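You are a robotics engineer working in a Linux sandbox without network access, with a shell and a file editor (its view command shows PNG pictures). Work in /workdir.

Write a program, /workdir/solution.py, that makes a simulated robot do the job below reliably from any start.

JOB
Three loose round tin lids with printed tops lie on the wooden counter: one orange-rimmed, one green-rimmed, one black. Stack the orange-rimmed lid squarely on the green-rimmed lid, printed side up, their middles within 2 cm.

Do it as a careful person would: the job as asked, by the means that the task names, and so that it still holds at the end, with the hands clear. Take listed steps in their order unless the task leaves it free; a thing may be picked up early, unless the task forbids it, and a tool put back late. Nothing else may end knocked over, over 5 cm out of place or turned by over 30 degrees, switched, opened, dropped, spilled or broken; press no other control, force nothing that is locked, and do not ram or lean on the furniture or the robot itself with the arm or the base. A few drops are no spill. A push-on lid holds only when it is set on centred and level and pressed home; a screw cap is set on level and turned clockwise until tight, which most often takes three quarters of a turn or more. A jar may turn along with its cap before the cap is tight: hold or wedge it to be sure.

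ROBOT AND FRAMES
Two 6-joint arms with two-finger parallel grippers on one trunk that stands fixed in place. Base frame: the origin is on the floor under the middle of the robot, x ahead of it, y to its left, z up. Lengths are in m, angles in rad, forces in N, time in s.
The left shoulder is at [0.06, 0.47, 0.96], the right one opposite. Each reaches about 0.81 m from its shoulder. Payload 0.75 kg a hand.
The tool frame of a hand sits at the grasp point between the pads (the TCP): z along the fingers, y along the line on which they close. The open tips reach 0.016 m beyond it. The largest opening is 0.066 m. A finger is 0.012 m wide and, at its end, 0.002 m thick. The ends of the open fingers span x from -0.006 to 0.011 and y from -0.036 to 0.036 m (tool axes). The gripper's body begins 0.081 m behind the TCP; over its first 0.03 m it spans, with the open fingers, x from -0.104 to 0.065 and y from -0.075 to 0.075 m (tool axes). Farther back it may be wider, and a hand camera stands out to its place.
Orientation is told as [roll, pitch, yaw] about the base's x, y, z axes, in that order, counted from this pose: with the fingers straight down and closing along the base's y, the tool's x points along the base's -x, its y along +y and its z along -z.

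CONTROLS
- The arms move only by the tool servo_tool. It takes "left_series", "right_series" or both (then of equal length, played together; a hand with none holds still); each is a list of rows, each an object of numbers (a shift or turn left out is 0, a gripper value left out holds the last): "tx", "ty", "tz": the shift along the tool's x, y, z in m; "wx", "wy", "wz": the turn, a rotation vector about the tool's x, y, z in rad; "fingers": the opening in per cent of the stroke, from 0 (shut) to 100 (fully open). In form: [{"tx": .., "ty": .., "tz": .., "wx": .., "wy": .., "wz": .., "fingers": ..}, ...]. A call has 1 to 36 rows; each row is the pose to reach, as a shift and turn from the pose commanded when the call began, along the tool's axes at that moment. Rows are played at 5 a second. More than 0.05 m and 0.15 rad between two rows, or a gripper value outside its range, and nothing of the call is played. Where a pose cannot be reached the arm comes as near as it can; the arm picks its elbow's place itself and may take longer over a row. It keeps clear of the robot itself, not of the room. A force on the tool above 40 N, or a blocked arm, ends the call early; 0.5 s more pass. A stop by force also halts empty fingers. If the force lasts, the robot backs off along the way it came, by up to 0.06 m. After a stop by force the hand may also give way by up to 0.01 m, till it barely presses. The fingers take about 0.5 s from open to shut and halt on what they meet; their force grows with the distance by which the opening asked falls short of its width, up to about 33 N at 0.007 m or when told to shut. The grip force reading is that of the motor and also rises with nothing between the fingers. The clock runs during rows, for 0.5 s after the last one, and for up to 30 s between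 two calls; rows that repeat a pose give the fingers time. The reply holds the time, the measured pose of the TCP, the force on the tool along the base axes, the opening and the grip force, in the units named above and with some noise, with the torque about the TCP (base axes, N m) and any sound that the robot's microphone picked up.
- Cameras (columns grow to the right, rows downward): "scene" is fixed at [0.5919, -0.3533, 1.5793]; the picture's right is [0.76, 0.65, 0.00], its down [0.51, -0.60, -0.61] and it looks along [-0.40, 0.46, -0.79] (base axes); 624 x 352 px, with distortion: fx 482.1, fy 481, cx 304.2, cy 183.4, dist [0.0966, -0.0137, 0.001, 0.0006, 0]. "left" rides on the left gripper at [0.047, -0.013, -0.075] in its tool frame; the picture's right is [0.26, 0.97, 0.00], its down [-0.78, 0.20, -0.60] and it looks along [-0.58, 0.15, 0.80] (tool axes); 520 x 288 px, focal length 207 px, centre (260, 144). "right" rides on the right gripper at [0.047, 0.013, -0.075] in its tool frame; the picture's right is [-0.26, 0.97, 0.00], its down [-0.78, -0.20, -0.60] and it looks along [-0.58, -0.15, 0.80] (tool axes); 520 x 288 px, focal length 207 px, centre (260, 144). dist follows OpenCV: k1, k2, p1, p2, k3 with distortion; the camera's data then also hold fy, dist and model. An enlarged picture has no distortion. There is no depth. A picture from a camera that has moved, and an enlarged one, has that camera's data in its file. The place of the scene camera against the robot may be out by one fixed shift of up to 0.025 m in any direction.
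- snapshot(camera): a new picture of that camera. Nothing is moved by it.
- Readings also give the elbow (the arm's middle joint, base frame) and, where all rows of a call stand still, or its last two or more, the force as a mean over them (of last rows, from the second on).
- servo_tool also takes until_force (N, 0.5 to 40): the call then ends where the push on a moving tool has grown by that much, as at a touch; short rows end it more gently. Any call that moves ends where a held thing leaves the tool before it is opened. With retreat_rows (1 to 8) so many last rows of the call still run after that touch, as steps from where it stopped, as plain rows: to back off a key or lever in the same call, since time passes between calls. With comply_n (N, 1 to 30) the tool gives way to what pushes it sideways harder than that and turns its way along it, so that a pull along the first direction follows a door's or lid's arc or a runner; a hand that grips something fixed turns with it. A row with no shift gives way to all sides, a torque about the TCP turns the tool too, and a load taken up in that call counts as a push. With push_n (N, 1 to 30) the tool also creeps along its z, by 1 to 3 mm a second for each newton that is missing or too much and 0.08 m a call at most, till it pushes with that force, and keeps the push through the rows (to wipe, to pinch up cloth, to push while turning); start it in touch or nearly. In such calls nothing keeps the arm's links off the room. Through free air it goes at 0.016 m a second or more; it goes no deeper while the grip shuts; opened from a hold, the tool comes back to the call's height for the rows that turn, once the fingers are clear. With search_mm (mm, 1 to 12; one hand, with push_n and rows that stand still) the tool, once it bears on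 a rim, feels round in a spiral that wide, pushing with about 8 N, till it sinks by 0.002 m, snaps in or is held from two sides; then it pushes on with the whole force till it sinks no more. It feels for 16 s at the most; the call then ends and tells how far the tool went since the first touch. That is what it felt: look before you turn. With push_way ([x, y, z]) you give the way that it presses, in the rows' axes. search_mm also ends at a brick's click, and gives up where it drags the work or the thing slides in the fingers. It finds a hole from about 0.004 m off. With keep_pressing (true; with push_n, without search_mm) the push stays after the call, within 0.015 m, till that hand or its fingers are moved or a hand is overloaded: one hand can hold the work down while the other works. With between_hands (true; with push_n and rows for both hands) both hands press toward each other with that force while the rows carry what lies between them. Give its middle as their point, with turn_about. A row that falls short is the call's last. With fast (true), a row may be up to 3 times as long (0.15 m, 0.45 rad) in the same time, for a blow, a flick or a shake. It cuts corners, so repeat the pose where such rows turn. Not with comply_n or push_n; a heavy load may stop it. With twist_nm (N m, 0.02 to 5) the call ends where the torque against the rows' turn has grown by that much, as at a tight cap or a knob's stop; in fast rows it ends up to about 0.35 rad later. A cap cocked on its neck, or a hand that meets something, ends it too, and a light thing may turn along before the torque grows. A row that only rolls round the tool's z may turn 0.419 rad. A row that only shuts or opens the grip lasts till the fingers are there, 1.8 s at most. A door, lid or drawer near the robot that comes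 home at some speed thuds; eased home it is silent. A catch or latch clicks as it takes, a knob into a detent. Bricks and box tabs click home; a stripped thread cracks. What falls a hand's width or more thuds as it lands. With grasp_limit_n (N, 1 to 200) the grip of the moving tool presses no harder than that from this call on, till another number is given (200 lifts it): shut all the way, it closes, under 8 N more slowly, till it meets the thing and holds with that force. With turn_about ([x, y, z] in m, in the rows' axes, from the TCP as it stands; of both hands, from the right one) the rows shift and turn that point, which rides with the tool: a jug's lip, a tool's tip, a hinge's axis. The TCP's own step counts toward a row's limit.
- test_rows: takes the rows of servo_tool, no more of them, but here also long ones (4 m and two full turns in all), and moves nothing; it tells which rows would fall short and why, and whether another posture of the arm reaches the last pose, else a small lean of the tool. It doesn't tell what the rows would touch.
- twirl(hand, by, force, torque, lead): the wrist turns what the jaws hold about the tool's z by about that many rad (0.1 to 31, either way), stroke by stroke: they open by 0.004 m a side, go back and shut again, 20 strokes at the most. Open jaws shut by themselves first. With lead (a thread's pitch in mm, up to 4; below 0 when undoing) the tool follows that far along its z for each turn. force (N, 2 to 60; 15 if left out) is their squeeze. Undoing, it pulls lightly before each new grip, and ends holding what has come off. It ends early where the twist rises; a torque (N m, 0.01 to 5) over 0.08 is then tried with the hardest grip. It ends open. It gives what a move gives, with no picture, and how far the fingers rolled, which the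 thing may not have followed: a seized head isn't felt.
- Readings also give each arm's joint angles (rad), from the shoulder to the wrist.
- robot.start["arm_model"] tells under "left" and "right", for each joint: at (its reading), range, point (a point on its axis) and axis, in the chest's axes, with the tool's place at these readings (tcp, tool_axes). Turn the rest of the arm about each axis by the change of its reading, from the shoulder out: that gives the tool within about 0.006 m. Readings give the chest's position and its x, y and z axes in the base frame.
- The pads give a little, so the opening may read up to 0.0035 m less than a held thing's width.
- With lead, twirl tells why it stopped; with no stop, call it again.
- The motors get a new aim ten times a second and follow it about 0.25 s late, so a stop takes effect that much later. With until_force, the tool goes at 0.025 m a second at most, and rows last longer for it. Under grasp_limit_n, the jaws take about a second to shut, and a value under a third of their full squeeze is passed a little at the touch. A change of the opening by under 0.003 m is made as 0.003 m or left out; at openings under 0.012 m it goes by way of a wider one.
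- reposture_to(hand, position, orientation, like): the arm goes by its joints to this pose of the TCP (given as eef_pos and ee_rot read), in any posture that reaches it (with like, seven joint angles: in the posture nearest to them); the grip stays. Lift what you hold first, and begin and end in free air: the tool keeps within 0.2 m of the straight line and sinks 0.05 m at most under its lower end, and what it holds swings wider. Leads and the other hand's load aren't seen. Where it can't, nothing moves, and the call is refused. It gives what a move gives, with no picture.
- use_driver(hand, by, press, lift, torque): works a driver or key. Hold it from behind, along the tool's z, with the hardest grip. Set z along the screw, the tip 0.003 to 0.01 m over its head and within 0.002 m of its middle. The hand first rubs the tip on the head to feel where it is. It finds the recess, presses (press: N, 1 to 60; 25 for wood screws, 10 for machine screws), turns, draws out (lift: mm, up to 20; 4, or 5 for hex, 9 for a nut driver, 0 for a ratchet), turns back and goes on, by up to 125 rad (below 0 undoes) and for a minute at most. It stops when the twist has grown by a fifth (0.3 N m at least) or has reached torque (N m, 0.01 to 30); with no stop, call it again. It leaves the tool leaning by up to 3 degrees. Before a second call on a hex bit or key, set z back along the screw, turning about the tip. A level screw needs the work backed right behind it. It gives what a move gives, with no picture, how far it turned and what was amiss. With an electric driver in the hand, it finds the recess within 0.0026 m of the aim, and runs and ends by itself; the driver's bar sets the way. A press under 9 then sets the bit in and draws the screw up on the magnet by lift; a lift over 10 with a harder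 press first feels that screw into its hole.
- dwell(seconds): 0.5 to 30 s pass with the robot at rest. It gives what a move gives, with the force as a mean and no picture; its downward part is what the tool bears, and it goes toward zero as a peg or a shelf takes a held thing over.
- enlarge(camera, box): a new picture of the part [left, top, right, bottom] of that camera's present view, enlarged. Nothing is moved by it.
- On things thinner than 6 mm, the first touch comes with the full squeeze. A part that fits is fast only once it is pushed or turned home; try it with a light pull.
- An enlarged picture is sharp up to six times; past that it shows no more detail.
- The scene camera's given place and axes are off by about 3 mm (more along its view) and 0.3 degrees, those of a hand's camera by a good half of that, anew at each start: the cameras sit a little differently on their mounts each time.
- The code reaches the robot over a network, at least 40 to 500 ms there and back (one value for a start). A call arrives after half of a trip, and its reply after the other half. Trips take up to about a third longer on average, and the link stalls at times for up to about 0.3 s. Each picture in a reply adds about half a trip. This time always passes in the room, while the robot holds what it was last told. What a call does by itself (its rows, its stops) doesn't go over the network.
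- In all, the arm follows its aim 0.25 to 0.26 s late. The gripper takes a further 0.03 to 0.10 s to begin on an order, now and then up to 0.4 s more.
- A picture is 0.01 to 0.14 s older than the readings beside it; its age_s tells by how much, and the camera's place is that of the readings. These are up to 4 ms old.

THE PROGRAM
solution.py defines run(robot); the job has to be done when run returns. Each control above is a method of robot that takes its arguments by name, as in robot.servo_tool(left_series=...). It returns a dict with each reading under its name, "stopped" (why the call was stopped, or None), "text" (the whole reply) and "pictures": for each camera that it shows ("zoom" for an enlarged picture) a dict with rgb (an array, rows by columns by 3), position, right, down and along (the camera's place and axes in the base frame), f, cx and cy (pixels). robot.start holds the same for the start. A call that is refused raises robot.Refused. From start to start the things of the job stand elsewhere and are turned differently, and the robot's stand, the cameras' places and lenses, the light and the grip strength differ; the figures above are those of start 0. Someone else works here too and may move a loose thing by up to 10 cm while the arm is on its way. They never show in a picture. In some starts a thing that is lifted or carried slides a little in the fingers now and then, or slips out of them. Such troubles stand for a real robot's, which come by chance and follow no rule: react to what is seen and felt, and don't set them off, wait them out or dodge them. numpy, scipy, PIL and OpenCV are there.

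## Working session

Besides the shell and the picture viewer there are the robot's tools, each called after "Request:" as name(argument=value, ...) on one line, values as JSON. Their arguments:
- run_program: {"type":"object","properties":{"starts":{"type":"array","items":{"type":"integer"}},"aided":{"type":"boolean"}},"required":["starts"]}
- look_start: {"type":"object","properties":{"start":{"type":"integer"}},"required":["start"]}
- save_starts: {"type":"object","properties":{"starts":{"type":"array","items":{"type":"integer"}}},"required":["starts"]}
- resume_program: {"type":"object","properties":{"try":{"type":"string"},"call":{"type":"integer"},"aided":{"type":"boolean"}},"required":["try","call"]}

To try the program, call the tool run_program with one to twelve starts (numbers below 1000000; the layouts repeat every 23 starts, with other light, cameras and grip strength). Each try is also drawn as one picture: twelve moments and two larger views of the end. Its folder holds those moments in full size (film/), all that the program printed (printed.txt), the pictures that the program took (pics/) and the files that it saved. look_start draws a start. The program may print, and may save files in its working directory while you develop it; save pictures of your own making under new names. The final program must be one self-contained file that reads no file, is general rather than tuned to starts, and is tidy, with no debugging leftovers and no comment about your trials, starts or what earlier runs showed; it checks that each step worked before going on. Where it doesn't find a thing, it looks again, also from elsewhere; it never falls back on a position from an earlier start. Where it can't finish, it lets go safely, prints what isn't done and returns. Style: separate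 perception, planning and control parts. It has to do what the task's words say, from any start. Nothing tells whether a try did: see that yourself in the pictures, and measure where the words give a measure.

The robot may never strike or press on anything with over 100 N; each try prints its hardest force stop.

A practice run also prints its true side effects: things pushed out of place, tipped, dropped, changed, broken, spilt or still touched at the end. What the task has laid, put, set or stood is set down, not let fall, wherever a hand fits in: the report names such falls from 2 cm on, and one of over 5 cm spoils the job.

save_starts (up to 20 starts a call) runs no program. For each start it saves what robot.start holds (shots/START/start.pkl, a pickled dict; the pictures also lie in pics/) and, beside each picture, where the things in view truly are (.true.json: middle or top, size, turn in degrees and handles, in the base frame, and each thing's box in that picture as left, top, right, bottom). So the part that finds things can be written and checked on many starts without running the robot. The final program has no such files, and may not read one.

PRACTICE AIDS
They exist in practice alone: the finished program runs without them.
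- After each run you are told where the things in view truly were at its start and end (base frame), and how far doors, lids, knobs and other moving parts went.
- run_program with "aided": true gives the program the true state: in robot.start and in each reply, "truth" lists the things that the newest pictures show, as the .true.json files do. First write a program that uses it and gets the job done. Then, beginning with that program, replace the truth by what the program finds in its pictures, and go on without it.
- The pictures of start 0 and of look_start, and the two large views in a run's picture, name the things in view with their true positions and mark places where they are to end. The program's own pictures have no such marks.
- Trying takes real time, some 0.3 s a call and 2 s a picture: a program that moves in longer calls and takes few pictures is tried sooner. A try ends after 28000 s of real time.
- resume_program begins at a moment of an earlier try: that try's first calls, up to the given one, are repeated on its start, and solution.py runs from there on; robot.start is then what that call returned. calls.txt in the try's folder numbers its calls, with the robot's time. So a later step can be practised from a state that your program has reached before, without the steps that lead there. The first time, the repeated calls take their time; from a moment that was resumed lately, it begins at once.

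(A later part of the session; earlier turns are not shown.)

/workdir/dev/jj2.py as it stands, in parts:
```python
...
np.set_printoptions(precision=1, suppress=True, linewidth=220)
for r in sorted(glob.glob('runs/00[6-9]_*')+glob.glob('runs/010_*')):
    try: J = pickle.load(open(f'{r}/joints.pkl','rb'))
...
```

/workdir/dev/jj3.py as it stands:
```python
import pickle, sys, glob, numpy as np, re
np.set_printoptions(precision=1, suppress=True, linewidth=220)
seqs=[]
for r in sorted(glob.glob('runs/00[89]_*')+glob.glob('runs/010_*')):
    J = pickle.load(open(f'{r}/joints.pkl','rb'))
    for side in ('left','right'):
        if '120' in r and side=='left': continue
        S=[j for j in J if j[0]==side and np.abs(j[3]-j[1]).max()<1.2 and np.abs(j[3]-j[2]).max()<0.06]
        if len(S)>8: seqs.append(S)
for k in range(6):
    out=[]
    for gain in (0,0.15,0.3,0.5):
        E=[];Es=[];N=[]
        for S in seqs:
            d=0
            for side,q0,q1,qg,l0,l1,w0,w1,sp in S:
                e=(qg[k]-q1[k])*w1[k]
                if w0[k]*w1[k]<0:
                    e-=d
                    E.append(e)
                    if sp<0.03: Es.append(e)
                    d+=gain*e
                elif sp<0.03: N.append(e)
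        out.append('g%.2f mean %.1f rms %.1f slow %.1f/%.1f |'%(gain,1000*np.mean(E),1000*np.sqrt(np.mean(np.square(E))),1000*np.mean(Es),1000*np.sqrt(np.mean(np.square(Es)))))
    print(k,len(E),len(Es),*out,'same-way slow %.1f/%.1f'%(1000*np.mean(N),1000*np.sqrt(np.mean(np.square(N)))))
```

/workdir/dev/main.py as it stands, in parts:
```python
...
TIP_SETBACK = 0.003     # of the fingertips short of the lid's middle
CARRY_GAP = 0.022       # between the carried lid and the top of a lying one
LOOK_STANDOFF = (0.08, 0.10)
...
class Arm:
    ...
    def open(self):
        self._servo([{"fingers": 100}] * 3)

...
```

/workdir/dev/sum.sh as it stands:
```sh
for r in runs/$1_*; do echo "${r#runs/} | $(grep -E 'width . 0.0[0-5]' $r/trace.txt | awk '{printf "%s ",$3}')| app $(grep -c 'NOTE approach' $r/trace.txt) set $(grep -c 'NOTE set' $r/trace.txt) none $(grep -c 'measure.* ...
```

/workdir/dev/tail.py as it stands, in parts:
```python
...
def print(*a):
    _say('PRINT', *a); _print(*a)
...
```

Request:
run_program(starts=[200,201,202,203,204,205,206,207,208,209,210,211], aided=true)

```text
start 200: the program ran to its end; ended at 50 s after 36 calls; force stops 0; side effects: none; picture: runs/011_start200/film.png
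truly, at the start (base frame, m): tin lid middle [0.47, -0.057, 0.904], turned 0.0 degrees; tin lid middle [0.4, -0.137, 0.904], turned 0.0 degrees; heart sticker pack middle [0.49, -0.365, 0.909], turned 90.0 degrees; customer tray middle [0.49, -0.38, 0.91], turned 0.0 degrees; tin lid middle [0.55, -0.177, 0.904], turned 0.0 degrees; fish sticker pack middle [0.49, -0.465, 0.909], turned 90.0 degrees; squishy toy middle [0.7, 0.009, 0.926]
truly, at the end (base frame, m): tin lid middle [0.401, -0.137, 0.913], turned -1.0 degrees; tin lid middle [0.401, -0.137, 0.904], turned 0.0 degrees; tin lid middle [0.55, -0.177, 0.904], turned 0.0 degrees; heart sticker pack middle [0.49, -0.365, 0.909], turned 90.0 degrees; customer tray middle [0.49, -0.38, 0.91], turned 0.0 degrees; fish sticker pack middle [0.49, -0.465, 0.909], turned 90.0 degrees; card reader power switch middle [0.72, -0.21, 0.95], turned to 70.0 degrees (shut 0.0, open 70.0); card reader middle [0.72, -0.16, 0.917], turned 0.0 degrees; squishy toy middle [0.7, 0.009, 0.926]
truly, parts that move: card reader power switch turns from 0 (shut) to 70 (open) degrees: 70 at the start, 70 to 70 on the way, 70 at the end; rolls drawer slides from 0 (shut) to 475 (open) mm: 0 at the start, 0 to 0 on the way, 0 at the end
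Done: the orange lid lies squarely on the green one.

start 201: the program ran to its end; ended at 50 s after 36 calls; force stops 0; side effects: none; picture: runs/011_start201/film.png
truly, at the start (base frame, m): tin lid middle [0.52, -0.046, 0.904], turned 0.0 degrees; tin lid middle [0.45, -0.126, 0.904], turned 0.0 degrees; tin lid middle [0.6, -0.166, 0.904], turned 0.0 degrees; heart sticker pack middle [0.54, -0.365, 0.909], turned 90.0 degrees; customer tray middle [0.54, -0.38, 0.91], turned 0.0 degrees; fish sticker pack middle [0.54, -0.465, 0.909], turned 90.0 degrees
truly, at the end (base frame, m): tin lid middle [0.451, -0.126, 0.913], turned -2.0 degrees; tin lid middle [0.45, -0.126, 0.904], turned 0.0 degrees; tin lid middle [0.6, -0.166, 0.904], turned 0.0 degrees; heart sticker pack middle [0.54, -0.365, 0.909], turned 90.0 degrees; customer tray middle [0.54, -0.38, 0.91], turned 0.0 degrees; card reader power switch middle [0.77, -0.21, 0.95], turned to 70.0 degrees (shut 0.0, open 70.0); card reader middle [0.77, -0.16, 0.917], turned 0.0 degrees; squishy toy middle [0.75, 0.009, 0.926]
truly, parts that move: card reader power switch turns from 0 (shut) to 70 (open) degrees: 70 at the start, 70 to 70 on the way, 70 at the end; rolls drawer slides from 0 (shut) to 475 (open) mm: 0 at the start, 0 to 0 on the way, 0 at the end
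Done: the orange lid lies squarely on the green one.

start 202: the program ran to its end; ended at 61 s after 37 calls; force stops 0; side effects: none; picture: runs/011_start202/film.png
truly, at the start (base frame, m): tin lid middle [0.52, -0.043, 0.904], turned 0.0 degrees; tin lid middle [0.45, -0.123, 0.904], turned 0.0 degrees; heart sticker pack middle [0.54, -0.365, 0.909], turned 90.0 degrees; tin lid middle [0.6, -0.163, 0.904], turned 0.0 degrees; customer tray middle [0.54, -0.38, 0.91], turned 0.0 degrees; fish sticker pack middle [0.54, -0.465, 0.909], turned 90.0 degrees
truly, at the end (base frame, m): tin lid middle [0.45, -0.124, 0.913], turned -1.0 degrees; tin lid middle [0.45, -0.123, 0.904], turned 0.0 degrees; tin lid middle [0.6, -0.163, 0.904], turned 0.0 degrees; heart sticker pack middle [0.54, -0.365, 0.909], turned 90.0 degrees; customer tray middle [0.54, -0.38, 0.91], turned 0.0 degrees; fish sticker pack middle [0.54, -0.465, 0.909], turned 90.0 degrees; card reader power switch middle [0.77, -0.21, 0.95], turned to 70.0 degrees (shut 0.0, open 70.0); card reader middle [0.77, -0.16, 0.917], turned 0.0 degrees; squishy toy middle [0.75, 0.009, 0.926]
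truly, parts that move: card reader power switch turns from 0 (shut) to 70 (open) degrees: 70 at the start, 70 to 70 on the way, 70 at the end; rolls drawer slides from 0 (shut) to 475 (open) mm: 0 at the start, 0 to 0 on the way, 0 at the end
Done: the orange lid lies squarely on the green one.

start 203: the program ran to its end; ended at 69 s after 37 calls; force stops 0; side effects: none; picture: runs/011_start203/film.png
truly, at the start (base frame, m): tin lid middle [0.476, 0.009, 0.904], turned 45.0 degrees; tin lid middle [0.483, -0.097, 0.904], turned 45.0 degrees; squishy toy middle [0.594, 0.113, 0.926]; tin lid middle [0.617, -0.019, 0.904], turned 45.0 degrees; quarter coin middle [0.684, 0.179, 0.905], turned -1.0 degrees
truly, at the end (base frame, m): tin lid middle [0.485, -0.096, 0.913], turned 37.0 degrees; tin lid middle [0.484, -0.096, 0.904], turned 45.0 degrees; tin lid middle [0.617, -0.019, 0.904], turned 45.0 degrees; squishy toy middle [0.594, 0.113, 0.926]; heart sticker pack middle [0.711, -0.301, 0.909], turned 135.0 degrees; customer tray middle [0.721, -0.311, 0.91], turned 45.0 degrees; card reader middle [0.728, 0.007, 0.917], turned 45.0 degrees; card reader power switch middle [0.764, -0.028, 0.95], turned to 70.0 degrees (shut 0.0, open 70.0); fish sticker pack middle [0.781, -0.371, 0.909], turned 135.0 degrees; quarter coin middle [0.684, 0.179, 0.905], turned -1.0 degrees
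truly, parts that move: card reader power switch turns from 0 (shut) to 70 (open) degrees: 70 at the start, 70 to 70 on the way, 70 at the end
Done: the orange lid lies squarely on the green one.

start 204: the program ran to its end; ended at 60 s after 37 calls; force stops 0; side effects: none; picture: runs/011_start204/film.png
truly, at the start (base frame, m): tin lid middle [0.52, 0.025, 0.904], turned 0.0 degrees; tin lid middle [0.45, -0.055, 0.904], turned 0.0 degrees; tin lid middle [0.6, -0.095, 0.904], turned 0.0 degrees; heart sticker pack middle [0.54, -0.315, 0.909], turned 90.0 degrees; customer tray middle [0.54, -0.33, 0.91], turned 0.0 degrees; fish sticker pack middle [0.54, -0.415, 0.909], turned 90.0 degrees
truly, at the end (base frame, m): tin lid middle [0.451, -0.056, 0.913], turned -9.0 degrees; tin lid middle [0.45, -0.056, 0.904], turned 0.0 degrees; tin lid middle [0.6, -0.095, 0.904], turned 0.0 degrees; fish sticker pack middle [0.54, -0.415, 0.909], turned 90.0 degrees; customer tray middle [0.54, -0.33, 0.91], turned 0.0 degrees; heart sticker pack middle [0.54, -0.315, 0.909], turned 90.0 degrees; squishy toy middle [0.75, 0.059, 0.926]; card reader middle [0.77, -0.11, 0.917], turned 0.0 degrees; card reader power switch middle [0.77, -0.16, 0.95], turned to 70.0 degrees (shut 0.0, open 70.0)
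truly, parts that move: card reader power switch turns from 0 (shut) to 70 (open) degrees: 70 at the start, 70 to 70 on the way, 70 at the end; rolls drawer slides from 0 (shut) to 475 (open) mm: 0 at the start, 0 to 0 on the way, 0 at the end
Done: the orange lid lies squarely on the green one.

start 205: the program ran to its end; ended at 63 s after 37 calls; force stops 0; side effects: none; picture: runs/011_start205/film.png
truly, at the start (base frame, m): tin lid middle [0.52, -0.109, 0.904], turned 0.0 degrees; tin lid middle [0.45, -0.189, 0.904], turned 0.0 degrees; heart sticker pack middle [0.54, -0.415, 0.909], turned 90.0 degrees; customer tray middle [0.54, -0.43, 0.91], turned 0.0 degrees; fish sticker pack middle [0.54, -0.515, 0.909], turned 90.0 degrees; tin lid middle [0.6, -0.229, 0.904], turned 0.0 degrees; card reader power switch middle [0.77, -0.26, 0.95], turned to 70.0 degrees (shut 0.0, open 70.0); gift card middle [0.78, -0.45, 0.9], turned 8.0 degrees; card reader middle [0.77, -0.21, 0.917], turned 0.0 degrees
truly, at the end (base frame, m): tin lid middle [0.452, -0.189, 0.913], turned 0.0 degrees; tin lid middle [0.451, -0.189, 0.904], turned 2.0 degrees; tin lid middle [0.6, -0.229, 0.904], turned 0.0 degrees; heart sticker pack middle [0.54, -0.415, 0.909], turned 90.0 degrees; customer tray middle [0.54, -0.43, 0.91], turned 0.0 degrees; fish sticker pack middle [0.54, -0.515, 0.909], turned 90.0 degrees; card reader middle [0.77, -0.21, 0.917], turned 0.0 degrees; squishy toy middle [0.75, -0.041, 0.926]
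truly, parts that move: card reader power switch turns from 0 (shut) to 70 (open) degrees: 70 at the start, 70 to 70 on the way, 70 at the end
Done: the orange lid lies squarely on the green one.

start 206: the program ran to its end; ended at 55 s after 35 calls; force stops 0; side effects: none; picture: runs/011_start206/film.png
truly, at the start (base frame, m): tin lid middle [0.47, -0.061, 0.904], turned 0.0 degrees; tin lid middle [0.4, -0.141, 0.904], turned 0.0 degrees; heart sticker pack middle [0.49, -0.365, 0.909], turned 90.0 degrees; customer tray middle [0.49, -0.38, 0.91], turned 0.0 degrees; tin lid middle [0.55, -0.181, 0.904], turned 0.0 degrees; fish sticker pack middle [0.49, -0.465, 0.909], turned 90.0 degrees; card reader power switch middle [0.72, -0.21, 0.95], turned to 70.0 degrees (shut 0.0, open 70.0); card reader middle [0.72, -0.16, 0.917], turned 0.0 degrees; gift card middle [0.73, -0.4, 0.9], turned 8.0 degrees; squishy toy middle [0.7, 0.009, 0.926]
truly, at the end (base frame, m): tin lid middle [0.401, -0.141, 0.913], turned -2.0 degrees; tin lid middle [0.4, -0.141, 0.904], turned 0.0 degrees; tin lid middle [0.55, -0.181, 0.904], turned 0.0 degrees; heart sticker pack middle [0.49, -0.365, 0.909], turned 90.0 degrees; customer tray middle [0.49, -0.38, 0.91], turned 0.0 degrees; fish sticker pack middle [0.49, -0.465, 0.909], turned 90.0 degrees; card reader middle [0.72, -0.16, 0.917], turned 0.0 degrees; squishy toy middle [0.7, 0.009, 0.926]
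truly, parts that move: card reader power switch turns from 0 (shut) to 70 (open) degrees: 70 at the start, 70 to 70 on the way, 70 at the end
Done: the orange lid lies squarely on the green one.

start 207: the program ran to its end; ended at 62 s after 36 calls; force stops 0; side effects: none; picture: runs/011_start207/film.png
truly, at the start (base frame, m): tin lid middle [0.47, -0.029, 0.904], turned 0.0 degrees; tin lid middle [0.4, -0.109, 0.904], turned 0.0 degrees; tin lid middle [0.55, -0.149, 0.904], turned 0.0 degrees; heart sticker pack middle [0.49, -0.365, 0.909], turned 90.0 degrees; customer tray middle [0.49, -0.38, 0.91], turned 0.0 degrees; fish sticker pack middle [0.49, -0.465, 0.909], turned 90.0 degrees
truly, at the end (base frame, m): tin lid middle [0.401, -0.109, 0.913], turned -1.0 degrees; tin lid middle [0.4, -0.109, 0.904], turned 0.0 degrees; tin lid middle [0.55, -0.149, 0.904], turned 0.0 degrees; heart sticker pack middle [0.49, -0.365, 0.909], turned 90.0 degrees; customer tray middle [0.49, -0.38, 0.91], turned 0.0 degrees; fish sticker pack middle [0.49, -0.465, 0.909], turned 90.0 degrees; card reader middle [0.72, -0.16, 0.917], turned 0.0 degrees; squishy toy middle [0.7, 0.009, 0.926]
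truly, parts that move: card reader power switch turns from 0 (shut) to 70 (open) degrees: 70 at the start, 70 to 70 on the way, 70 at the end; rolls drawer slides from 0 (shut) to 475 (open) mm: 0 at the start, 0 to 0 on the way, 0 at the end
Done: the orange lid lies squarely on the green one.

start 208: the program ran to its end; ended at 51 s after 40 calls; force stops 0; side effects: none; picture: runs/011_start208/film.png
truly, at the start (base frame, m): tin lid middle [0.52, 0.033, 0.904], turned 0.0 degrees; tin lid middle [0.45, -0.047, 0.904], turned 0.0 degrees; heart sticker pack middle [0.54, -0.315, 0.909], turned 90.0 degrees; tin lid middle [0.6, -0.087, 0.904], turned 0.0 degrees; customer tray middle [0.54, -0.33, 0.91], turned 0.0 degrees; fish sticker pack middle [0.54, -0.415, 0.909], turned 90.0 degrees
truly, at the end (base frame, m): tin lid middle [0.45, -0.047, 0.913], turned -10.0 degrees; tin lid middle [0.45, -0.047, 0.904], turned 0.0 degrees; tin lid middle [0.6, -0.087, 0.904], turned 0.0 degrees; fish sticker pack middle [0.54, -0.415, 0.909], turned 90.0 degrees; customer tray middle [0.54, -0.33, 0.91], turned 0.0 degrees; heart sticker pack middle [0.54, -0.315, 0.909], turned 90.0 degrees; squishy toy middle [0.75, 0.059, 0.926]; card reader middle [0.77, -0.11, 0.917], turned 0.0 degrees; card reader power switch middle [0.77, -0.16, 0.95], turned to 70.0 degrees (shut 0.0, open 70.0)
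truly, parts that move: card reader power switch turns from 0 (shut) to 70 (open) degrees: 70 at the start, 70 to 70 on the way, 70 at the end; rolls drawer slides from 0 (shut) to 475 (open) mm: 0 at the start, 0 to 0 on the way, 0 at the end
Done: the orange lid lies squarely on the green one.

start 209: the program ran to its end; ended at 56 s after 36 calls; force stops 0; side effects: none; picture: runs/011_start209/film.png
truly, at the start (base frame, m): tin lid middle [0.52, -0.11, 0.904], turned 0.0 degrees; tin lid middle [0.45, -0.19, 0.904], turned 0.0 degrees; heart sticker pack middle [0.54, -0.415, 0.909], turned 90.0 degrees; customer tray middle [0.54, -0.43, 0.91], turned 0.0 degrees; tin lid middle [0.6, -0.23, 0.904], turned 0.0 degrees; fish sticker pack middle [0.54, -0.515, 0.909], turned 90.0 degrees
truly, at the end (base frame, m): tin lid middle [0.45, -0.189, 0.913], turned -1.0 degrees; tin lid middle [0.45, -0.19, 0.904], turned 0.0 degrees; tin lid middle [0.6, -0.23, 0.904], turned 0.0 degrees; heart sticker pack middle [0.54, -0.415, 0.909], turned 90.0 degrees; customer tray middle [0.54, -0.43, 0.91], turned 0.0 degrees; fish sticker pack middle [0.54, -0.515, 0.909], turned 90.0 degrees; card reader power switch middle [0.77, -0.26, 0.95], turned to 70.0 degrees (shut 0.0, open 70.0); card reader middle [0.77, -0.21, 0.917], turned 0.0 degrees; squishy toy middle [0.75, -0.041, 0.926]
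truly, parts that move: card reader power switch turns from 0 (shut) to 70 (open) degrees: 70 at the start, 70 to 70 on the way, 70 at the end; rolls drawer slides from 0 (shut) to 475 (open) mm: 0 at the start, 0 to 0 on the way, 0 at the end
Done: the orange lid lies squarely on the green one.

start 210: the program ran to its end; ended at 57 s after 36 calls; force stops 0; side effects: none; picture: runs/011_start210/film.png
truly, at the start (base frame, m): tin lid middle [0.52, -0.06, 0.904], turned 0.0 degrees; tin lid middle [0.45, -0.14, 0.904], turned 0.0 degrees; heart sticker pack middle [0.54, -0.365, 0.909], turned 90.0 degrees; customer tray middle [0.54, -0.38, 0.91], turned 0.0 degrees; fish sticker pack middle [0.54, -0.465, 0.909], turned 90.0 degrees; tin lid middle [0.6, -0.18, 0.904], turned 0.0 degrees; card reader power switch middle [0.77, -0.21, 0.95], turned to 70.0 degrees (shut 0.0, open 70.0)
truly, at the end (base frame, m): tin lid middle [0.45, -0.14, 0.913], turned -1.0 degrees; tin lid middle [0.45, -0.14, 0.904], turned 0.0 degrees; tin lid middle [0.6, -0.18, 0.904], turned 0.0 degrees; heart sticker pack middle [0.54, -0.365, 0.909], turned 90.0 degrees; customer tray middle [0.54, -0.38, 0.91], turned 0.0 degrees; card reader middle [0.77, -0.16, 0.917], turned 0.0 degrees; squishy toy middle [0.75, 0.009, 0.926]
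truly, parts that move: card reader power switch turns from 0 (shut) to 70 (open) degrees: 70 at the start, 70 to 70 on the way, 70 at the end; rolls drawer slides from 0 (shut) to 475 (open) mm: 0 at the start, 0 to 0 on the way, 0 at the end
Done: the orange lid lies squarely on the green one.

start 211: the program ran to its end; ended at 63 s after 46 calls; force stops 0; side effects: none; picture: runs/011_start211/film.png
truly, at the start (base frame, m): tin lid middle [0.52, -0.051, 0.904], turned 0.0 degrees; tin lid middle [0.45, -0.131, 0.904], turned 0.0 degrees; heart sticker pack middle [0.54, -0.365, 0.909], turned 90.0 degrees; tin lid middle [0.6, -0.171, 0.904], turned 0.0 degrees; customer tray middle [0.54, -0.38, 0.91], turned 0.0 degrees; fish sticker pack middle [0.54, -0.465, 0.909], turned 90.0 degrees
truly, at the end (base frame, m): tin lid middle [0.451, -0.133, 0.913], turned 6.0 degrees; tin lid middle [0.45, -0.132, 0.904], turned 1.0 degrees; tin lid middle [0.6, -0.171, 0.904], turned 0.0 degrees; heart sticker pack middle [0.54, -0.365, 0.909], turned 90.0 degrees; customer tray middle [0.54, -0.38, 0.91], turned 0.0 degrees; fish sticker pack middle [0.54, -0.465, 0.909], turned 90.0 degrees; card reader power switch middle [0.77, -0.21, 0.95], turned to 70.0 degrees (shut 0.0, open 70.0); card reader middle [0.77, -0.16, 0.917], turned 0.0 degrees; squishy toy middle [0.75, 0.009, 0.926]
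truly, parts that move: card reader power switch turns from 0 (shut) to 70 (open) degrees: 70 at the start, 70 to 70 on the way, 70 at the end; rolls drawer slides from 0 (shut) to 475 (open) mm: 0 at the start, 0 to 0 on the way, 0 at the end
Done: the orange lid lies squarely on the green one.
```

```bash
cd /workdir && bash dev/sum.sh 011; sed -i "s/glob.glob('runs\/00\[89\]_\*')+glob.glob('runs\/010_\*')/glob.glob('runs\/'+sys.argv[1]+'_*')/" dev/jj3.py; python3 dev/jj3.py 011; cat runs/011_start211/trace.txt | cut -c1-170
```

```text
011_start200 | 0.0582 | app 4 set 2 none 0 minsup 0.78 mount 0 | [-0.7 -1.2  1.8] 
011_start201 | 0.0581 | app 4 set 2 none 0 minsup 0.91 mount 0 | [-0.8 -1.3  2. ] 
011_start202 | 0.0581 | app 4 set 2 none 0 minsup 0.92 mount 0 | [-1.7 -2.4  1.8] 
011_start203 | 0.058 | app 4 set 2 none 0 minsup 0.72 mount 0 | [-1.3 -1.5  1.7] 
011_start204 | 0.058 | app 4 set 2 none 0 minsup 0.91 mount 0 | [ 0.7 -0.1  0.1] 
011_start205 | 0.0575 | app 4 set 2 none 0 minsup 0.85 mount 0 | [-0.6 -0.8  2.2] 
011_start206 | 0.0584 | app 4 set 2 none 0 minsup 0.88 mount 0 | [-0.4 -1.3  1.9] 
011_start207 | 0.0583 | app 4 set 2 none 0 minsup 0.86 mount 0 | [-0.3 -1.3  1.9] 
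011_start208 | 0.0582 | app 5 set 2 none 0 minsup 0.84 mount 0 | [ 0.2 -0.6 -0.8] 
011_start209 | 0.0577 | app 4 set 2 none 0 minsup 0.86 mount 0 | [-2.1 -0.8  2.5] 
011_start210 | 0.0582 | app 4 set 2 none 0 minsup 0.91 mount 0 | [-1.  -0.7  1.7] 
011_start211 | 0.058 0.0573 | app 5 set 5 none 0 minsup 0.65 mount 0 | [-0.9 -2.3  2.6] 
0 63 22 g0.00 mean 0.3 rms 2.2 slow 0.2/1.7 | g0.15 mean 0.1 rms 2.2 slow -0.2/1.4 | g0.30 mean -0.1 rms 2.3 slow -0.4/1.4 | g0.50 mean -0.1 rms 2.4 slow -0.4/1.4 | same-way slow -0.4/1.4
1 55 23 g0.00 mean 5.1 rms 6.7 slow 7.5/8.6 | g0.15 mean 4.1 rms 5.8 slow 5.8/7.1 | g0.30 mean 3.4 rms 5.2 slow 4.6/6.1 | g0.50 mean 2.7 rms 4.8 slow 3.3/5.3 | same-way slow -0.2/3.2
2 36 5 g0.00 mean 3.0 rms 6.4 slow 3.4/4.1 | g0.15 mean 2.6 rms 6.5 slow 2.4/3.6 | g0.30 mean 2.3 rms 6.6 slow 1.8/4.2 | g0.50 mean 2.0 rms 6.8 slow 1.1/5.3 | same-way slow -0.4/5.6
3 80 41 g0.00 mean -0.3 rms 4.9 slow -0.5/5.7 | g0.15 mean -0.3 rms 5.1 slow -0.3/5.9 | g0.30 mean -0.2 rms 5.4 slow 0.0/6.2 | g0.50 mean -0.1 rms 5.7 slow 0.3/6.6 | same-way slow -1.9/6.0
4 81 21 g0.00 mean -1.1 rms 5.3 slow -3.7/6.9 | g0.15 mean -0.6 rms 5.3 slow -2.8/6.7 | g0.30 mean -0.4 rms 5.5 slow -2.3/6.8 | g0.50 mean -0.3 rms 5.8 slow -2.0/7.1 | same-way slow -1.0/6.6
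5 82 41 g0.00 mean -1.2 rms 6.4 slow -1.4/7.1 | g0.15 mean -1.0 rms 6.5 slow -0.9/7.3 | g0.30 mean -0.7 rms 6.8 slow -0.5/7.5 | g0.50 mean -0.5 rms 7.1 slow -0.0/7.7 | same-way slow -1.6/6.7
   TRUE t 0.0 [([0.52, -0.051, 0.904], 0.0, 0), ([0.45, -0.131, 0.904], 0.0, 0), ([0.6, -0.171, 0.904], 0.0, 0)]
   width l 0.066 0.0 t 0.0
   width r 0.066 0.0 t 0.0
   measure 0 orange top [531.5 -51.1 922.8] d [-0.5 -9.1 -7.6] tilt [-0.2 -0.2] sup 0.96
   measure 1 green top [ 461.3 -132.4  921.4] d [ -2.7 -10.4  -9. ] tilt [ 0.  -0.2] sup 0.99
  PLAN L 0 51 stretch 0.903 over 0.000 cost 1.17 clutter 0
  PLAN R 0 30 stretch 0.903 over 0.000 cost 0.79 clutter 0
   glide l by [ -7.1 353.4  49.7] miss [ 0.7  2.  -3.3] deg [-0.8  0.6 -0.1] F [8.1, -4.5, 1.9]
   glide r by [103.2  11.4 -98.5] miss [ 0.5  0.9 -0.3] deg [-0.   0.3 -0.3] F [0.0, 1.8, 7.6]
   mount [ 2.8  2.1 -2.9]
   measure 2 orange top [515.8 -58.8 894.8] d [-15.7  -7.7 -28. ] tilt [ 0.2 -1.1] sup 0.65
   measure 3 green top [ 447.3 -141.   899. ] d [-13.9  -8.6 -22.4] tilt [3.  0.8] sup 0.96
  NOTE survey [ 68.9  79.5 -15.1]
  PLAN L 0 48 stretch 0.906 over 0.000 cost 1.12 clutter 0
  PLAN R 0 30 stretch 0.863 over 0.000 cost 0.78 clutter 0
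   glide r by [ 56.2  68.  -28.2] miss [-1.2 -0.3 -3.5] deg [-0.3  0.5  0.3] F [-14.4, -12.6, -5.5]
   measure 4 orange top [520.6 -62.6 898.3] d [ 4.3 -1.1  5.4] tilt [3.2 0.7] sup 0.91
  PLAN R 0 30 stretch 0.879 over 0.000 cost 0.79 clutter 20
   glide r by [10.5  1.1 13.6] miss [-0.8 -0.7 -1.7] deg [-0.2 -0.3  0. ] F [-16.3, -11.9, -6.3]
   glide r by [ 42.2  36.9 -53.3] miss [ 1.3 -1.3 -0.8] deg [-0.1  0.  -0. ] F [-18.0, -13.4, -2.5]
   measure 5 orange top [526.3 -61.  904.8] d [0.1 0.5 1.9] tilt [0.3 0.2] sup 0.93
  NOTE approach [25. 45.] [0.5 2.1 2.8]
   glide r by [  9.6  11.2 -22.2] miss [ 0.7  0.8 -1. ] deg [-0.1  0.5 -0. ] F [-16.5, -15.2, -1.1]
   measure 6 orange top [527.1 -61.  905.4] d [ 0.6 -0.2  0.4] tilt [ 0.1 -0.1] sup 0.96
  NOTE approach [11. 20.] [-0.7 -0.8  1.4]
   glide r by [ 4.4  2.9 -9.6] miss [-0.9  0.8  1.3] deg [-0.  -0.2 -0.2] F [-11.6, -10.5, 0.4]
   measure 7 orange top [527.1 -61.6 905.4] d [-0.  -0.6 -0. ] tilt [-0.1  0.1] sup 0.96
  NOTE approach [5. 9.] [-0.3 -1.6 -1.3]
   glide r by [ 1.  -1.2  0. ] miss [-0.1  1.2 -0.4] deg [ 0.1 -0.1  0.1] F [-13.0, -10.3, 0.6]
   measure 8 orange top [527.4 -61.2 905. ] d [ 0.3  0.4 -0.3] tilt [-0.1 -0.3] sup 0.95
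  NOTE approach [5. 9.] [-0.5 -0.9 -1.2]
   glide r by [  4.    2.2 -10.2] miss [-0.1 -0.5 -0.1] deg [-0.  -0.1 -0. ] F [-13.7, -10.9, 1.4]
   measure 9 orange top [527.6 -61.2 905.1] d [0.2 0.  0.1] tilt [0.  0.3] sup 0.97
  NOTE approach [0. 0.] [0.6 0.2 0.2]
   width r 0.058 17.7 t 33.9
   TRUE t 35.6 [([0.52, -0.053, 0.923], 0.0, 0), ([0.45, -0.131, 0.904], 0.0, 0), ([0.6, -0.171, 0.904], 0.0, 0)]
   glide r by [ 0.   0.  24.8] miss [-0.7 -1.3 -7. ] deg [-0.6  0.8  0.2] F [-1.6, -1.2, -9.2]
   TRUE t 37.0 [([0.521, -0.052, 0.93], 0.0, 1), ([0.45, -0.131, 0.904], 0.0, 0), ([0.6, -0.171, 0.904], 0.0, 0)]
   glide r by [0.7 1.3 7. ] miss [ 0.9 -0.6  0.7] deg [ 0.  -0.  -0.3] F [20.3, 14.5, 0.5]
   measure 10 orange top [528.4 -61.8 930.7] d [-0.7 -1.2 -0.5] tilt [-0.4 -0.4] sup 0.90
   TRUE t 41.1 [([0.44, -0.131, 0.935], 0.0, 1), ([0.45, -0.131, 0.904], 0.0, 0), ([0.6, -0.171, 0.904], 0.0, 0)]
   glide r by [-81.  -79.2  -0.7] miss [-0.8  0.7  5.3] deg [ 0.4 -0.7  0.2] F [14.3, 13.4, -0.1]
   measure 11 orange top [ 446.7 -140.2  935.3] d [-0.  0.  0.] tilt [-0.6 -0.4] sup 0.96
   measure 12 green top [ 456.8 -140.3  903.4] d [9.5 0.8 4.4] tilt [0.6 0.5] sup 0.96
  NOTE set 22.0 [-10.1   0.1   0.9] [ 8.3 -0.2 19.1] [-502.6    2.9 -864.5]
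   TRUE t 42.9 [([0.449, -0.133, 0.936], -1.0, 0), ([0.45, -0.131, 0.904], 0.0, 0), ([0.6, -0.171, 0.904], 0.0, 0)]
   glide r by [10.3  0.1 -0.9] miss [-1.4 -1.6  1.7] deg [ 0.2  0.1 -0.1] F [-15.0, -10.4, -3.1]
   measure 13 orange top [ 455.5 -141.8  936.2] d [-0. -0.  0.] tilt [ 0.1 -0.3] sup 0.96
   measure 14 green top [ 456.2 -140.   904.4] d [-0.6  0.2  1. ] tilt [0.1 0.1] sup 0.95
  NOTE set 22.0 [-0.8 -1.8  0.8] [ 8.4 -0.1 19. ] [-502.5    0.8 -864.6]
   TRUE t 45.3 [([0.453, -0.13, 0.921], 4.0, 1), ([0.45, -0.131, 0.904], 0.0, 0), ([0.6, -0.171, 0.904], 0.0, 0)]
   width r 0.0573 17.8 t 45.3
   glide r by [  0.8   1.8 -14.8] miss [ 2.8  0.6 -0.1] deg [ 0.3 -0.4 -0.2] F [3.2, 0.9, 6.7]
   measure 15 orange top [ 459.3 -139.3  921.1] d [ 0.2  0.1 -0.2] tilt [-0.7  0. ] sup 0.85
   measure 16 green top [ 456.7 -140.8  904.7] d [ 0.4 -0.7  0.3] tilt [0.3 0.2] sup 0.97
  NOTE set 8.0 [ 2.8  1.5 -0.6] [ 8.2 -0.2 19.3] [-501.6    7.5 -865.1]
   TRUE t 46.9 [([0.447, -0.132, 0.918], 5.0, 1), ([0.45, -0.131, 0.904], 0.0, 0), ([0.6, -0.171, 0.904], 0.0, 0)]
   glide r by [-2.5 -1.5  0.6] miss [-2.8 -0.5 -3.6] deg [-0.7  0.8  0.3] F [4.0, 4.3, -5.9]
   measure 17 orange top [ 453.5 -141.6  918.2] d [-0.2 -0.2  0.2] tilt [0.9 0.8] sup 0.97
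   measure 18 green top [ 456.7 -140.1  903.9] d [ 0.   0.7 -0.8] tilt [ 0.2 -0.2] sup 0.97
  NOTE set 8.0 [-3.3 -1.7 -2.7] [ 8.4 -0.2 19. ] [-503.3    7.9 -864. ]
   TRUE t 48.6 [([0.451, -0.129, 0.921], 5.0, 1), ([0.45, -0.131, 0.904], 0.0, 0), ([0.6, -0.171, 0.904], 0.0, 0)]
   glide r by [3.  1.4 2.6] miss [0.8 1.1 0.1] deg [ 0.4 -0.1 -0.1] F [14.5, 12.3, -0.9]
   measure 19 orange top [ 457.7 -138.7  920.8] d [ 0.2  0.1 -0.2] tilt [-0.1 -0.5] sup 0.96
   measure 20 green top [ 456.4 -140.3  904.3] d [-0.2 -0.2  0.4] tilt [0.3 0.2] sup 0.98
  NOTE set 8.0 [ 1.3  1.6 -0.5] [ 8.3 -0.2 19.3] [-502.     7.1 -864.8]
   TRUE t 50.7 [([0.452, -0.131, 0.917], 5.0, 1), ([0.45, -0.131, 0.904], 0.0, 0), ([0.6, -0.171, 0.904], 0.0, 0)]
   glide r by [-1.2 -1.5 -9. ] miss [ 1.8 -0.7  5.4] deg [ 0.5 -0.5  0. ] F [2.7, 1.1, 5.5]
   TRUE t 52.2 [([0.451, -0.132, 0.913], 5.0, 0), ([0.45, -0.131, 0.904], 0.0, 0), ([0.6, -0.171, 0.904], 0.0, 0)]
   glide r by [-1.8  0.7 -5.4] miss [ 0.6 -1.4  1.9] deg [ 0.1 -0.6 -0.3] F [-1.1, -4.0, 5.9]
  NOTE down [ 0.8 -1.4  0.4]
   TRUE t 53.7 [([0.451, -0.133, 0.913], 6.0, 0), ([0.45, -0.132, 0.904], 1.0, 0), ([0.6, -0.171, 0.904], 0.0, 0)]
   width r 0.066 0.0 t 53.7
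   glide r by [-6.1 -5.1 20. ] miss [-1.3  0.  -5.9] deg [-0.6  0.7  0. ] F [10.9, 6.5, -5.9]
   glide r by [ 1.3 -0.   5.9] miss [0.1 1.  1.4] deg [0.2 0.  0.1] F [9.7, 10.0, -2.0]
   glide r by [-46.1 -38.4  75. ] miss [ 1.6 -2.4  1.3] deg [-0.  -0.2 -0.2] F [10.3, 8.2, -2.1]
   glide r by [-11.   -6.4  -5. ] miss [0.9 0.1 2.5] deg [ 0.3 -0.1 -0.2] F [14.2, 9.7, 4.0]
   measure 21 orange top [ 454.5 -140.3  913.2] d [-1.9 -0.1 -0.1] tilt [0.1 0. ] sup 0.91
   measure 22 green top [ 455.6 -138.   901.7] d [-0.9  2.3 -2.6] tilt [0.3 0. ] sup 0.97
  NOTE survey [-0.9 -2.3  2.6]
PRINT Done: the orange lid lies squarely on the green one.
```

```bash
cd /workdir && python3 - <<'EOF'
import glob, re, ast, numpy as np
allz=[]
for r in sorted(glob.glob('runs/008_*')+glob.glob('runs/010_*')+glob.glob('runs/011_*')):
    zs=[]; lows=[]
    for l in open(r+'/trace.txt'):
        if 'TRUE t' in l and 'setup' not in l:
            t=ast.literal_eval(l[l.index('[('):]); 
            if t: zs.append(t[0][0][2])
    print(r[5:], 'max lift mm', round(1000*(max(zs)-0.904)), end=' | ')
EOF
echo; grep -h "NOTE set 22" runs/011_*/trace.txt runs/008_*/trace.txt | awk '{print}' | cut -c1-50 | tr '\n' ' '
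```

```text
008_start100 max lift mm 37 | 008_start101 max lift mm 31 | 008_start102 max lift mm 34 | 008_start103 max lift mm 36 | 008_start104 max lift mm 34 | 008_start105 max lift mm 38 | 008_start106 max lift mm 35 | 008_start107 max lift mm 34 | 008_start108 max lift mm 37 | 008_start109 max lift mm 36 | 008_start110 max lift mm 34 | 008_start111 max lift mm 36 | 010_start112 max lift mm 38 | 010_start116 max lift mm 40 | 010_start120 max lift mm 37 | 010_start121 max lift mm 39 | 011_start200 max lift mm 35 | 011_start201 max lift mm 36 | 011_start202 max lift mm 36 | 011_start203 max lift mm 34 | 011_start204 max lift mm 35 | 011_start205 max lift mm 35 | 011_start206 max lift mm 36 | 011_start207 max lift mm 37 | 011_start208 max lift mm 35 | 011_start209 max lift mm 35 | 011_start210 max lift mm 34 | 011_start211 max lift mm 32 | 
  NOTE set 22.0 [1.9 0.7 4. ] [ 7.4 -0.1 18.3] [-4   NOTE set 22.0 [2.4 0.6 5. ] [ 7.4 -0.2 18.4] [-5   NOTE set 22.0 [0.5 2.3 1.3] [ 6.4 -0.  19. ] [-4   NOTE set 22.0 [-2.5  1.7  0.2] [ 9.  -0.1 19.1]    NOTE set 22.0 [-2.4 -1.3 -1.7] [ 7.3 -0.1 18.8]    NOTE set 22.0 [-1.   4.9  3.7] [ 8.6 -0.2 19.2]    NOTE set 22.0 [-0.1  1.   4.5] [ 9.2 -0.1 19.7]    NOTE set 22.0 [-0.9  5.2  6. ] [ 8.8 -0.3 20. ]    NOTE set 22.0 [0.6 0.7 0.8] [ 8.1  0.2 17.7] [-5   NOTE set 22.0 [-0.2  0.1  4.3] [ 8.1  0.  18.1]    NOTE set 22.0 [ 1.1 -0.2  2.9] [ 8.3 -0.1 18.6]    NOTE set 22.0 [-10.1   0.1   0.9] [ 8.3 -0.2 19.   NOTE set 22.0 [-0.8 -1.8  0.8] [ 8.4 -0.1 19. ]    NOTE set 22.0 [2.3 1.2 6. ] [ 6.1  0.2 18.8] [-4   NOTE set 22.0 [-1.  -2.2 -0.2] [ 6.2  0.2 18.2]    NOTE set 22.0 [1.1 0.5 3.1] [ 8.6 -0.2 18.6] [-5   NOTE set 22.0 [-0.5  3.6  5.2] [ 8.1 -0.2 18.1]    NOTE set 22.0 [2.6 0.4 3. ] [ 8.3 -0.1 19.4] [-4   NOTE set 22.0 [-1.3  1.9  6.6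] [ 8.7  0.2 19.2]    NOTE set 22.0 [-4.9  3.9  3.8] [ 7.4 -0.3 19.3]    NOTE set 22.0 [-0.9  0.2  2.9] [ 7.4 -0.3 19.4]    NOTE set 22.0 [0.5 1.4 1.7] [ 7.5 -0.2 19.3] [-5   NOTE set 22.0 [0.6 1.7 1.2] [ 7.4 -0.2 19.3] [-5   NOTE set 22.0 [-8.4 -1.3  2.7] [17.8 -0.1 17.2]    NOTE set 22.0 [0.8 0.9 0.2] [17.8 -0.2 17.2] [-4   NOTE set 22.0 [ 2.2 -0.4  5.9] [ 7.9  0.  19.9]    NOTE set 22.0 [-0.8  1.3  4.2] [ 8.7 -0.  19.3]    NOTE set 22.0 [-1.1 -0.3  3. ] [ 7.9 -0.1 18.3]    NOTE set 22.0 [2.5 5.6 4.3] [ 8.7 -0.3 19. ] [-4   NOTE set 22.0 [-0.6 -1.2 -0.8] [ 8.7 -0.3 19. ]  
```

```bash
cd /workdir && sed -i 's/^CARRY_GAP = 0.022 /CARRY_GAP = 0.020 /' dev/main.py && grep -n "^CARRY_GAP" dev/main.py && cat dev/mk.sh && bash dev/mk.sh '["far","move_o","off","near","move_g","blind"]' && tail -5 solution.py && awk 'length>110{print FILENAME": "NR": "length}' dev/main.py
```

```text
504:CARRY_GAP = 0.020       # between the carried lid and the top of a lying one
cd /workdir; cat dev/main.py dev/tail.py dev/stress.py > solution.py; echo "_run = lambda robot: _stress(robot, $1)" >> solution.py; python3 -c "import solution"
        job.scene.__dict__.pop("search", None); job.scene.whole()
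        end = _TRUE[0]
        _say("=== RESULT", kind, info, "from", _mm(np.subtract(start[0][0], start[1][0])), "tilt", start[0][2], "to", _mm(np.subtract(end[0][0], end[1][0])), "green moved", _mm(np.subtract(end[1][0], start[1][0]))[:2], "|", [l.replace('Setback: ','')[6:40] for l in _OUT[n:] if l.startswith("PRINT")])
_print = lambda *a: None
_run = lambda robot: _stress(robot, ["far","move_o","off","near","move_g","blind"])
dev/main.py: 358: 113
dev/main.py: 614: 111
dev/main.py: 631: 111
```

Request:
run_program(starts=[120,212,213], aided=true)

```text
start 120: the program ran to its end; ended at 690 s after 434 calls; force stops 0; side effects: none; picture: runs/012_start120/film.png
truly, at the start (base frame, m): tin lid middle [0.53, 0.02, 0.904], turned 0.0 degrees; tin lid middle [0.46, -0.06, 0.904], turned 0.0 degrees; heart sticker pack middle [0.49, -0.365, 0.909], turned 90.0 degrees; tin lid middle [0.61, -0.1, 0.904], turned 0.0 degrees; customer tray middle [0.49, -0.38, 0.91], turned 0.0 degrees; fish sticker pack middle [0.49, -0.465, 0.909], turned 90.0 degrees; card reader power switch middle [0.72, -0.21, 0.95], turned to 70.0 degrees (shut 0.0, open 70.0); card reader middle [0.72, -0.16, 0.917], turned 0.0 degrees; squishy toy middle [0.7, 0.009, 0.926]
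truly, at the end (base frame, m): tin lid middle [0.488, -0.078, 0.913], turned -40.0 degrees; tin lid middle [0.488, -0.078, 0.904], turned -3.0 degrees; tin lid middle [0.61, -0.1, 0.904], turned 0.0 degrees; heart sticker pack middle [0.49, -0.365, 0.909], turned 90.0 degrees; customer tray middle [0.49, -0.38, 0.91], turned 0.0 degrees; card reader power switch middle [0.72, -0.21, 0.95], turned to 70.0 degrees (shut 0.0, open 70.0); card reader middle [0.72, -0.16, 0.917], turned 0.0 degrees; squishy toy middle [0.7, 0.009, 0.926]; fish sticker pack middle [0.49, -0.465, 0.909], turned 90.0 degrees; gift card middle [0.73, -0.4, 0.9], turned 8.0 degrees; quarter coin middle [0.81, -0.007, 0.905], turned -46.0 degrees
truly, parts that move: card reader power switch turns from 0 (shut) to 70 (open) degrees: 70 at the start, 70 to 70 on the way, 70 at the end; rolls drawer slides from 0 (shut) to 475 (open) mm: 0 at the start, 0 to 0 on the way, 0 at the end

start 212: the program ran to its end; ended at 635 s after 515 calls; force stops 0; side effects: tin18/cap was pushed out of place; picture: runs/012_start212/film.png
truly, at the start (base frame, m): tin lid middle [0.53, 0.02, 0.904], turned 0.0 degrees; tin lid middle [0.46, -0.06, 0.904], turned 0.0 degrees; heart sticker pack middle [0.49, -0.365, 0.909], turned 90.0 degrees; customer tray middle [0.49, -0.38, 0.91], turned 0.0 degrees; tin lid middle [0.61, -0.1, 0.904], turned 0.0 degrees; fish sticker pack middle [0.49, -0.465, 0.909], turned 90.0 degrees; card reader power switch middle [0.72, -0.21, 0.95], turned to 70.0 degrees (shut 0.0, open 70.0); card reader middle [0.72, -0.16, 0.917], turned 0.0 degrees; squishy toy middle [0.7, 0.009, 0.926]
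truly, at the end (base frame, m): tin lid middle [0.548, -0.014, 0.913], turned -26.0 degrees; tin lid middle [0.547, -0.014, 0.904], turned -5.0 degrees; tin lid middle [0.61, -0.1, 0.904], turned 0.0 degrees; squishy toy middle [0.7, 0.009, 0.926]; card reader middle [0.72, -0.16, 0.917], turned 0.0 degrees; card reader power switch middle [0.72, -0.21, 0.95], turned to 70.0 degrees (shut 0.0, open 70.0); heart sticker pack middle [0.49, -0.365, 0.909], turned 90.0 degrees; customer tray middle [0.49, -0.38, 0.91], turned 0.0 degrees; quarter coin middle [0.81, -0.007, 0.905], turned -46.0 degrees; coin dish middle [0.85, -0.01, 0.907], turned 0.0 degrees; quarter coin middle [0.85, -0.008, 0.905], turned 29.0 degrees; fish sticker pack middle [0.49, -0.465, 0.909], turned 90.0 degrees; gift card middle [0.73, -0.4, 0.9], turned 8.0 degrees
truly, parts that move: card reader power switch turns from 0 (shut) to 70 (open) degrees: 70 at the start, 70 to 70 on the way, 70 at the end; rolls drawer slides from 0 (shut) to 475 (open) mm: 0 at the start, 0 to 0 on the way, 0 at the end

start 213: the program ran to its end; ended at 585 s after 363 calls; force stops 0; side effects: none; picture: runs/012_start213/film.png
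truly, at the start (base frame, m): tin lid middle [0.57, 0.057, 0.904], turned 0.0 degrees; tin lid middle [0.5, -0.023, 0.904], turned 0.0 degrees; tin lid middle [0.65, -0.063, 0.904], turned 0.0 degrees; heart sticker pack middle [0.59, -0.365, 0.909], turned 90.0 degrees
truly, at the end (base frame, m): tin lid middle [0.498, 0.025, 0.913], turned -20.0 degrees; tin lid middle [0.499, 0.024, 0.904], turned 3.0 degrees; tin lid middle [0.65, -0.063, 0.904], turned 0.0 degrees; squishy toy middle [0.8, 0.009, 0.926]; heart sticker pack middle [0.59, -0.365, 0.909], turned 90.0 degrees; customer tray middle [0.59, -0.38, 0.91], turned 0.0 degrees; card reader middle [0.82, -0.16, 0.917], turned 0.0 degrees; card reader power switch middle [0.82, -0.21, 0.95], turned to 70.0 degrees (shut 0.0, open 70.0)
truly, parts that move: card reader power switch turns from 0 (shut) to 70 (open) degrees: 70 at the start, 70 to 70 on the way, 70 at the end; rolls drawer slides from 0 (shut) to 475 (open) mm: 0 at the start, 0 to 0 on the way, 0 at the end
```

```bash
cd /workdir && grep -hE "=== RESULT|SETUP|STOPPED" runs/012_*/trace.txt | tr -s ' ' | cut -c1-300; sed -i "s/glob.glob('runs\/00\[6-9\]_\*')+glob.glob('runs\/010_\*')/glob.glob('runs\/'+sys.argv[1]+'_*')/" dev/jj2.py; python3 dev/jj2.py 012
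```

```text
=== RESULT far from [84. -5. 0.] tilt 0 to [0. 0. 9.] green moved [0. 0.] | ['Done: the orange lid lies squarely']
 setupSTOPPED stopped in row 5 (right hand): the held thing left the tool; the commanded pose is now the measured one
SETUP FAILED move_o the right arm was stopped (stopped in row 5 (right hand): the held thing left the tool; the commanded pose is now the measured one)
=== RESULT off d 0.012 from [ 6. 14. 9.] tilt 17 to [0. 0. 9.] green moved [1. 0.] | ['Done: the orange lid lies squarely']
=== RESULT near d 0.067 from [67. -6. 0.] tilt 0 to [0. 0. 9.] green moved [0. 0.] | ['Done: the orange lid lies squarely']
STOPPED stopped in row 11 (right hand): the held thing left the tool; the commanded pose is now the measured one
=== RESULT move_g stale [460.1 -59.3 907.2] now [488. -75.7 908.4] from [58. 32. 0.] tilt 0 to [ 0. -1. 9.] green moved [ 2. -2.] | ['the right arm was stopped (stopped', 'Done: the orange lid lies squarely']
=== RESULT blind from [67. 85. 0.] tilt 0 to [0. 0. 9.] green moved [0. 0.] | ['Done: the orange lid lies squarely']
=== RESULT far from [94. 25. 0.] tilt 0 to [ 1. -1. 9.] green moved [1. 0.] | ['Done: the orange lid lies squarely']
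=== RESULT move_o stale [ 491.1 -144.3 907.7] now [532.3 -56.5 907.5] from [72. 5. 0.] tilt 0 to [1. 0. 9.] green moved [-1. 0.] | ['the orange lid is not seen where i', 'Done: the orange lid lies squarely']
=== RESULT off d 0.010 from [-9. -4. 9.] tilt 0 to [1. 0. 9.] green moved [1. 0.] | ['Done: the orange lid lies squarely']
=== RESULT near d 0.064 from [ 21. -60. 0.] tilt 0 to [0. 1. 9.] green moved [0. 0.] | ['Done: the orange lid lies squarely']
=== RESULT move_g stale [459.3 -55.6 907.9] now [547.7 -14.7 908.2] from [ -40. -125. 0.] tilt 0 to [1. 0. 9.] green moved [1. 1.] | ['the green lid is no longer where i', 'Done: the orange lid lies squarely']
=== RESULT blind from [-95. 39. 0.] tilt 0 to [1. 0. 9.] green moved [0. 0.] | ['Done: the orange lid lies squarely']
STOPPED stopped in row 5 (left hand): the held thing left the tool; the commanded pose is now the measured one
=== RESULT far from [107. 3. 0.] tilt 0 to [-2. -1. 9.] green moved [0. 0.] | ['the left arm was stopped (stopped ', 'Done: the orange lid lies squarely']
SETUP FAILED move_o the left arm does not reach both lids
SETUP FAILED off lost sight of the green lid
=== RESULT near d 0.065 from [-10. 60. 0.] tilt 0 to [-1. -2. 9.] green moved [1. 0.] | ['Done: the orange lid lies squarely']
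=== RESULT move_g stale [500.4 -23.1 906.3] now [499.9 25.9 908.1] from [114. -18. 0.] tilt 0 to [0. 0. 9.] green moved [0. 0.] | ['Done: the orange lid lies squarely']
=== RESULT blind from [ 13. -92. 0.] tilt 0 to [-1. 1. 9.] green moved [0. 0.] | ['Done: the orange lid lies squarely']
012_start120 l 19 lag up    -7 dn   -53 z miss rms 3.9 min -9.3 max 6.9 xy rms 2.7
012_start120 r 206 lag up    27 dn   -14 z miss rms 3.0 min -11.5 max 5.4 xy rms 1.8
012_start212 l 20 lag up     7 dn   -37 z miss rms 2.5 min -6.1 max 3.1 xy rms 1.6
012_start212 r 238 lag up    31 dn    -8 z miss rms 2.6 min -10.9 max 4.4 xy rms 1.6
012_start213 l 140 lag up    15 dn   -30 z miss rms 3.4 min -15.1 max 8.8 xy rms 2.0
012_start213 r 21 lag up    43 dn    -9 z miss rms 2.7 min -6.5 max 4.9 xy rms 3.1
```

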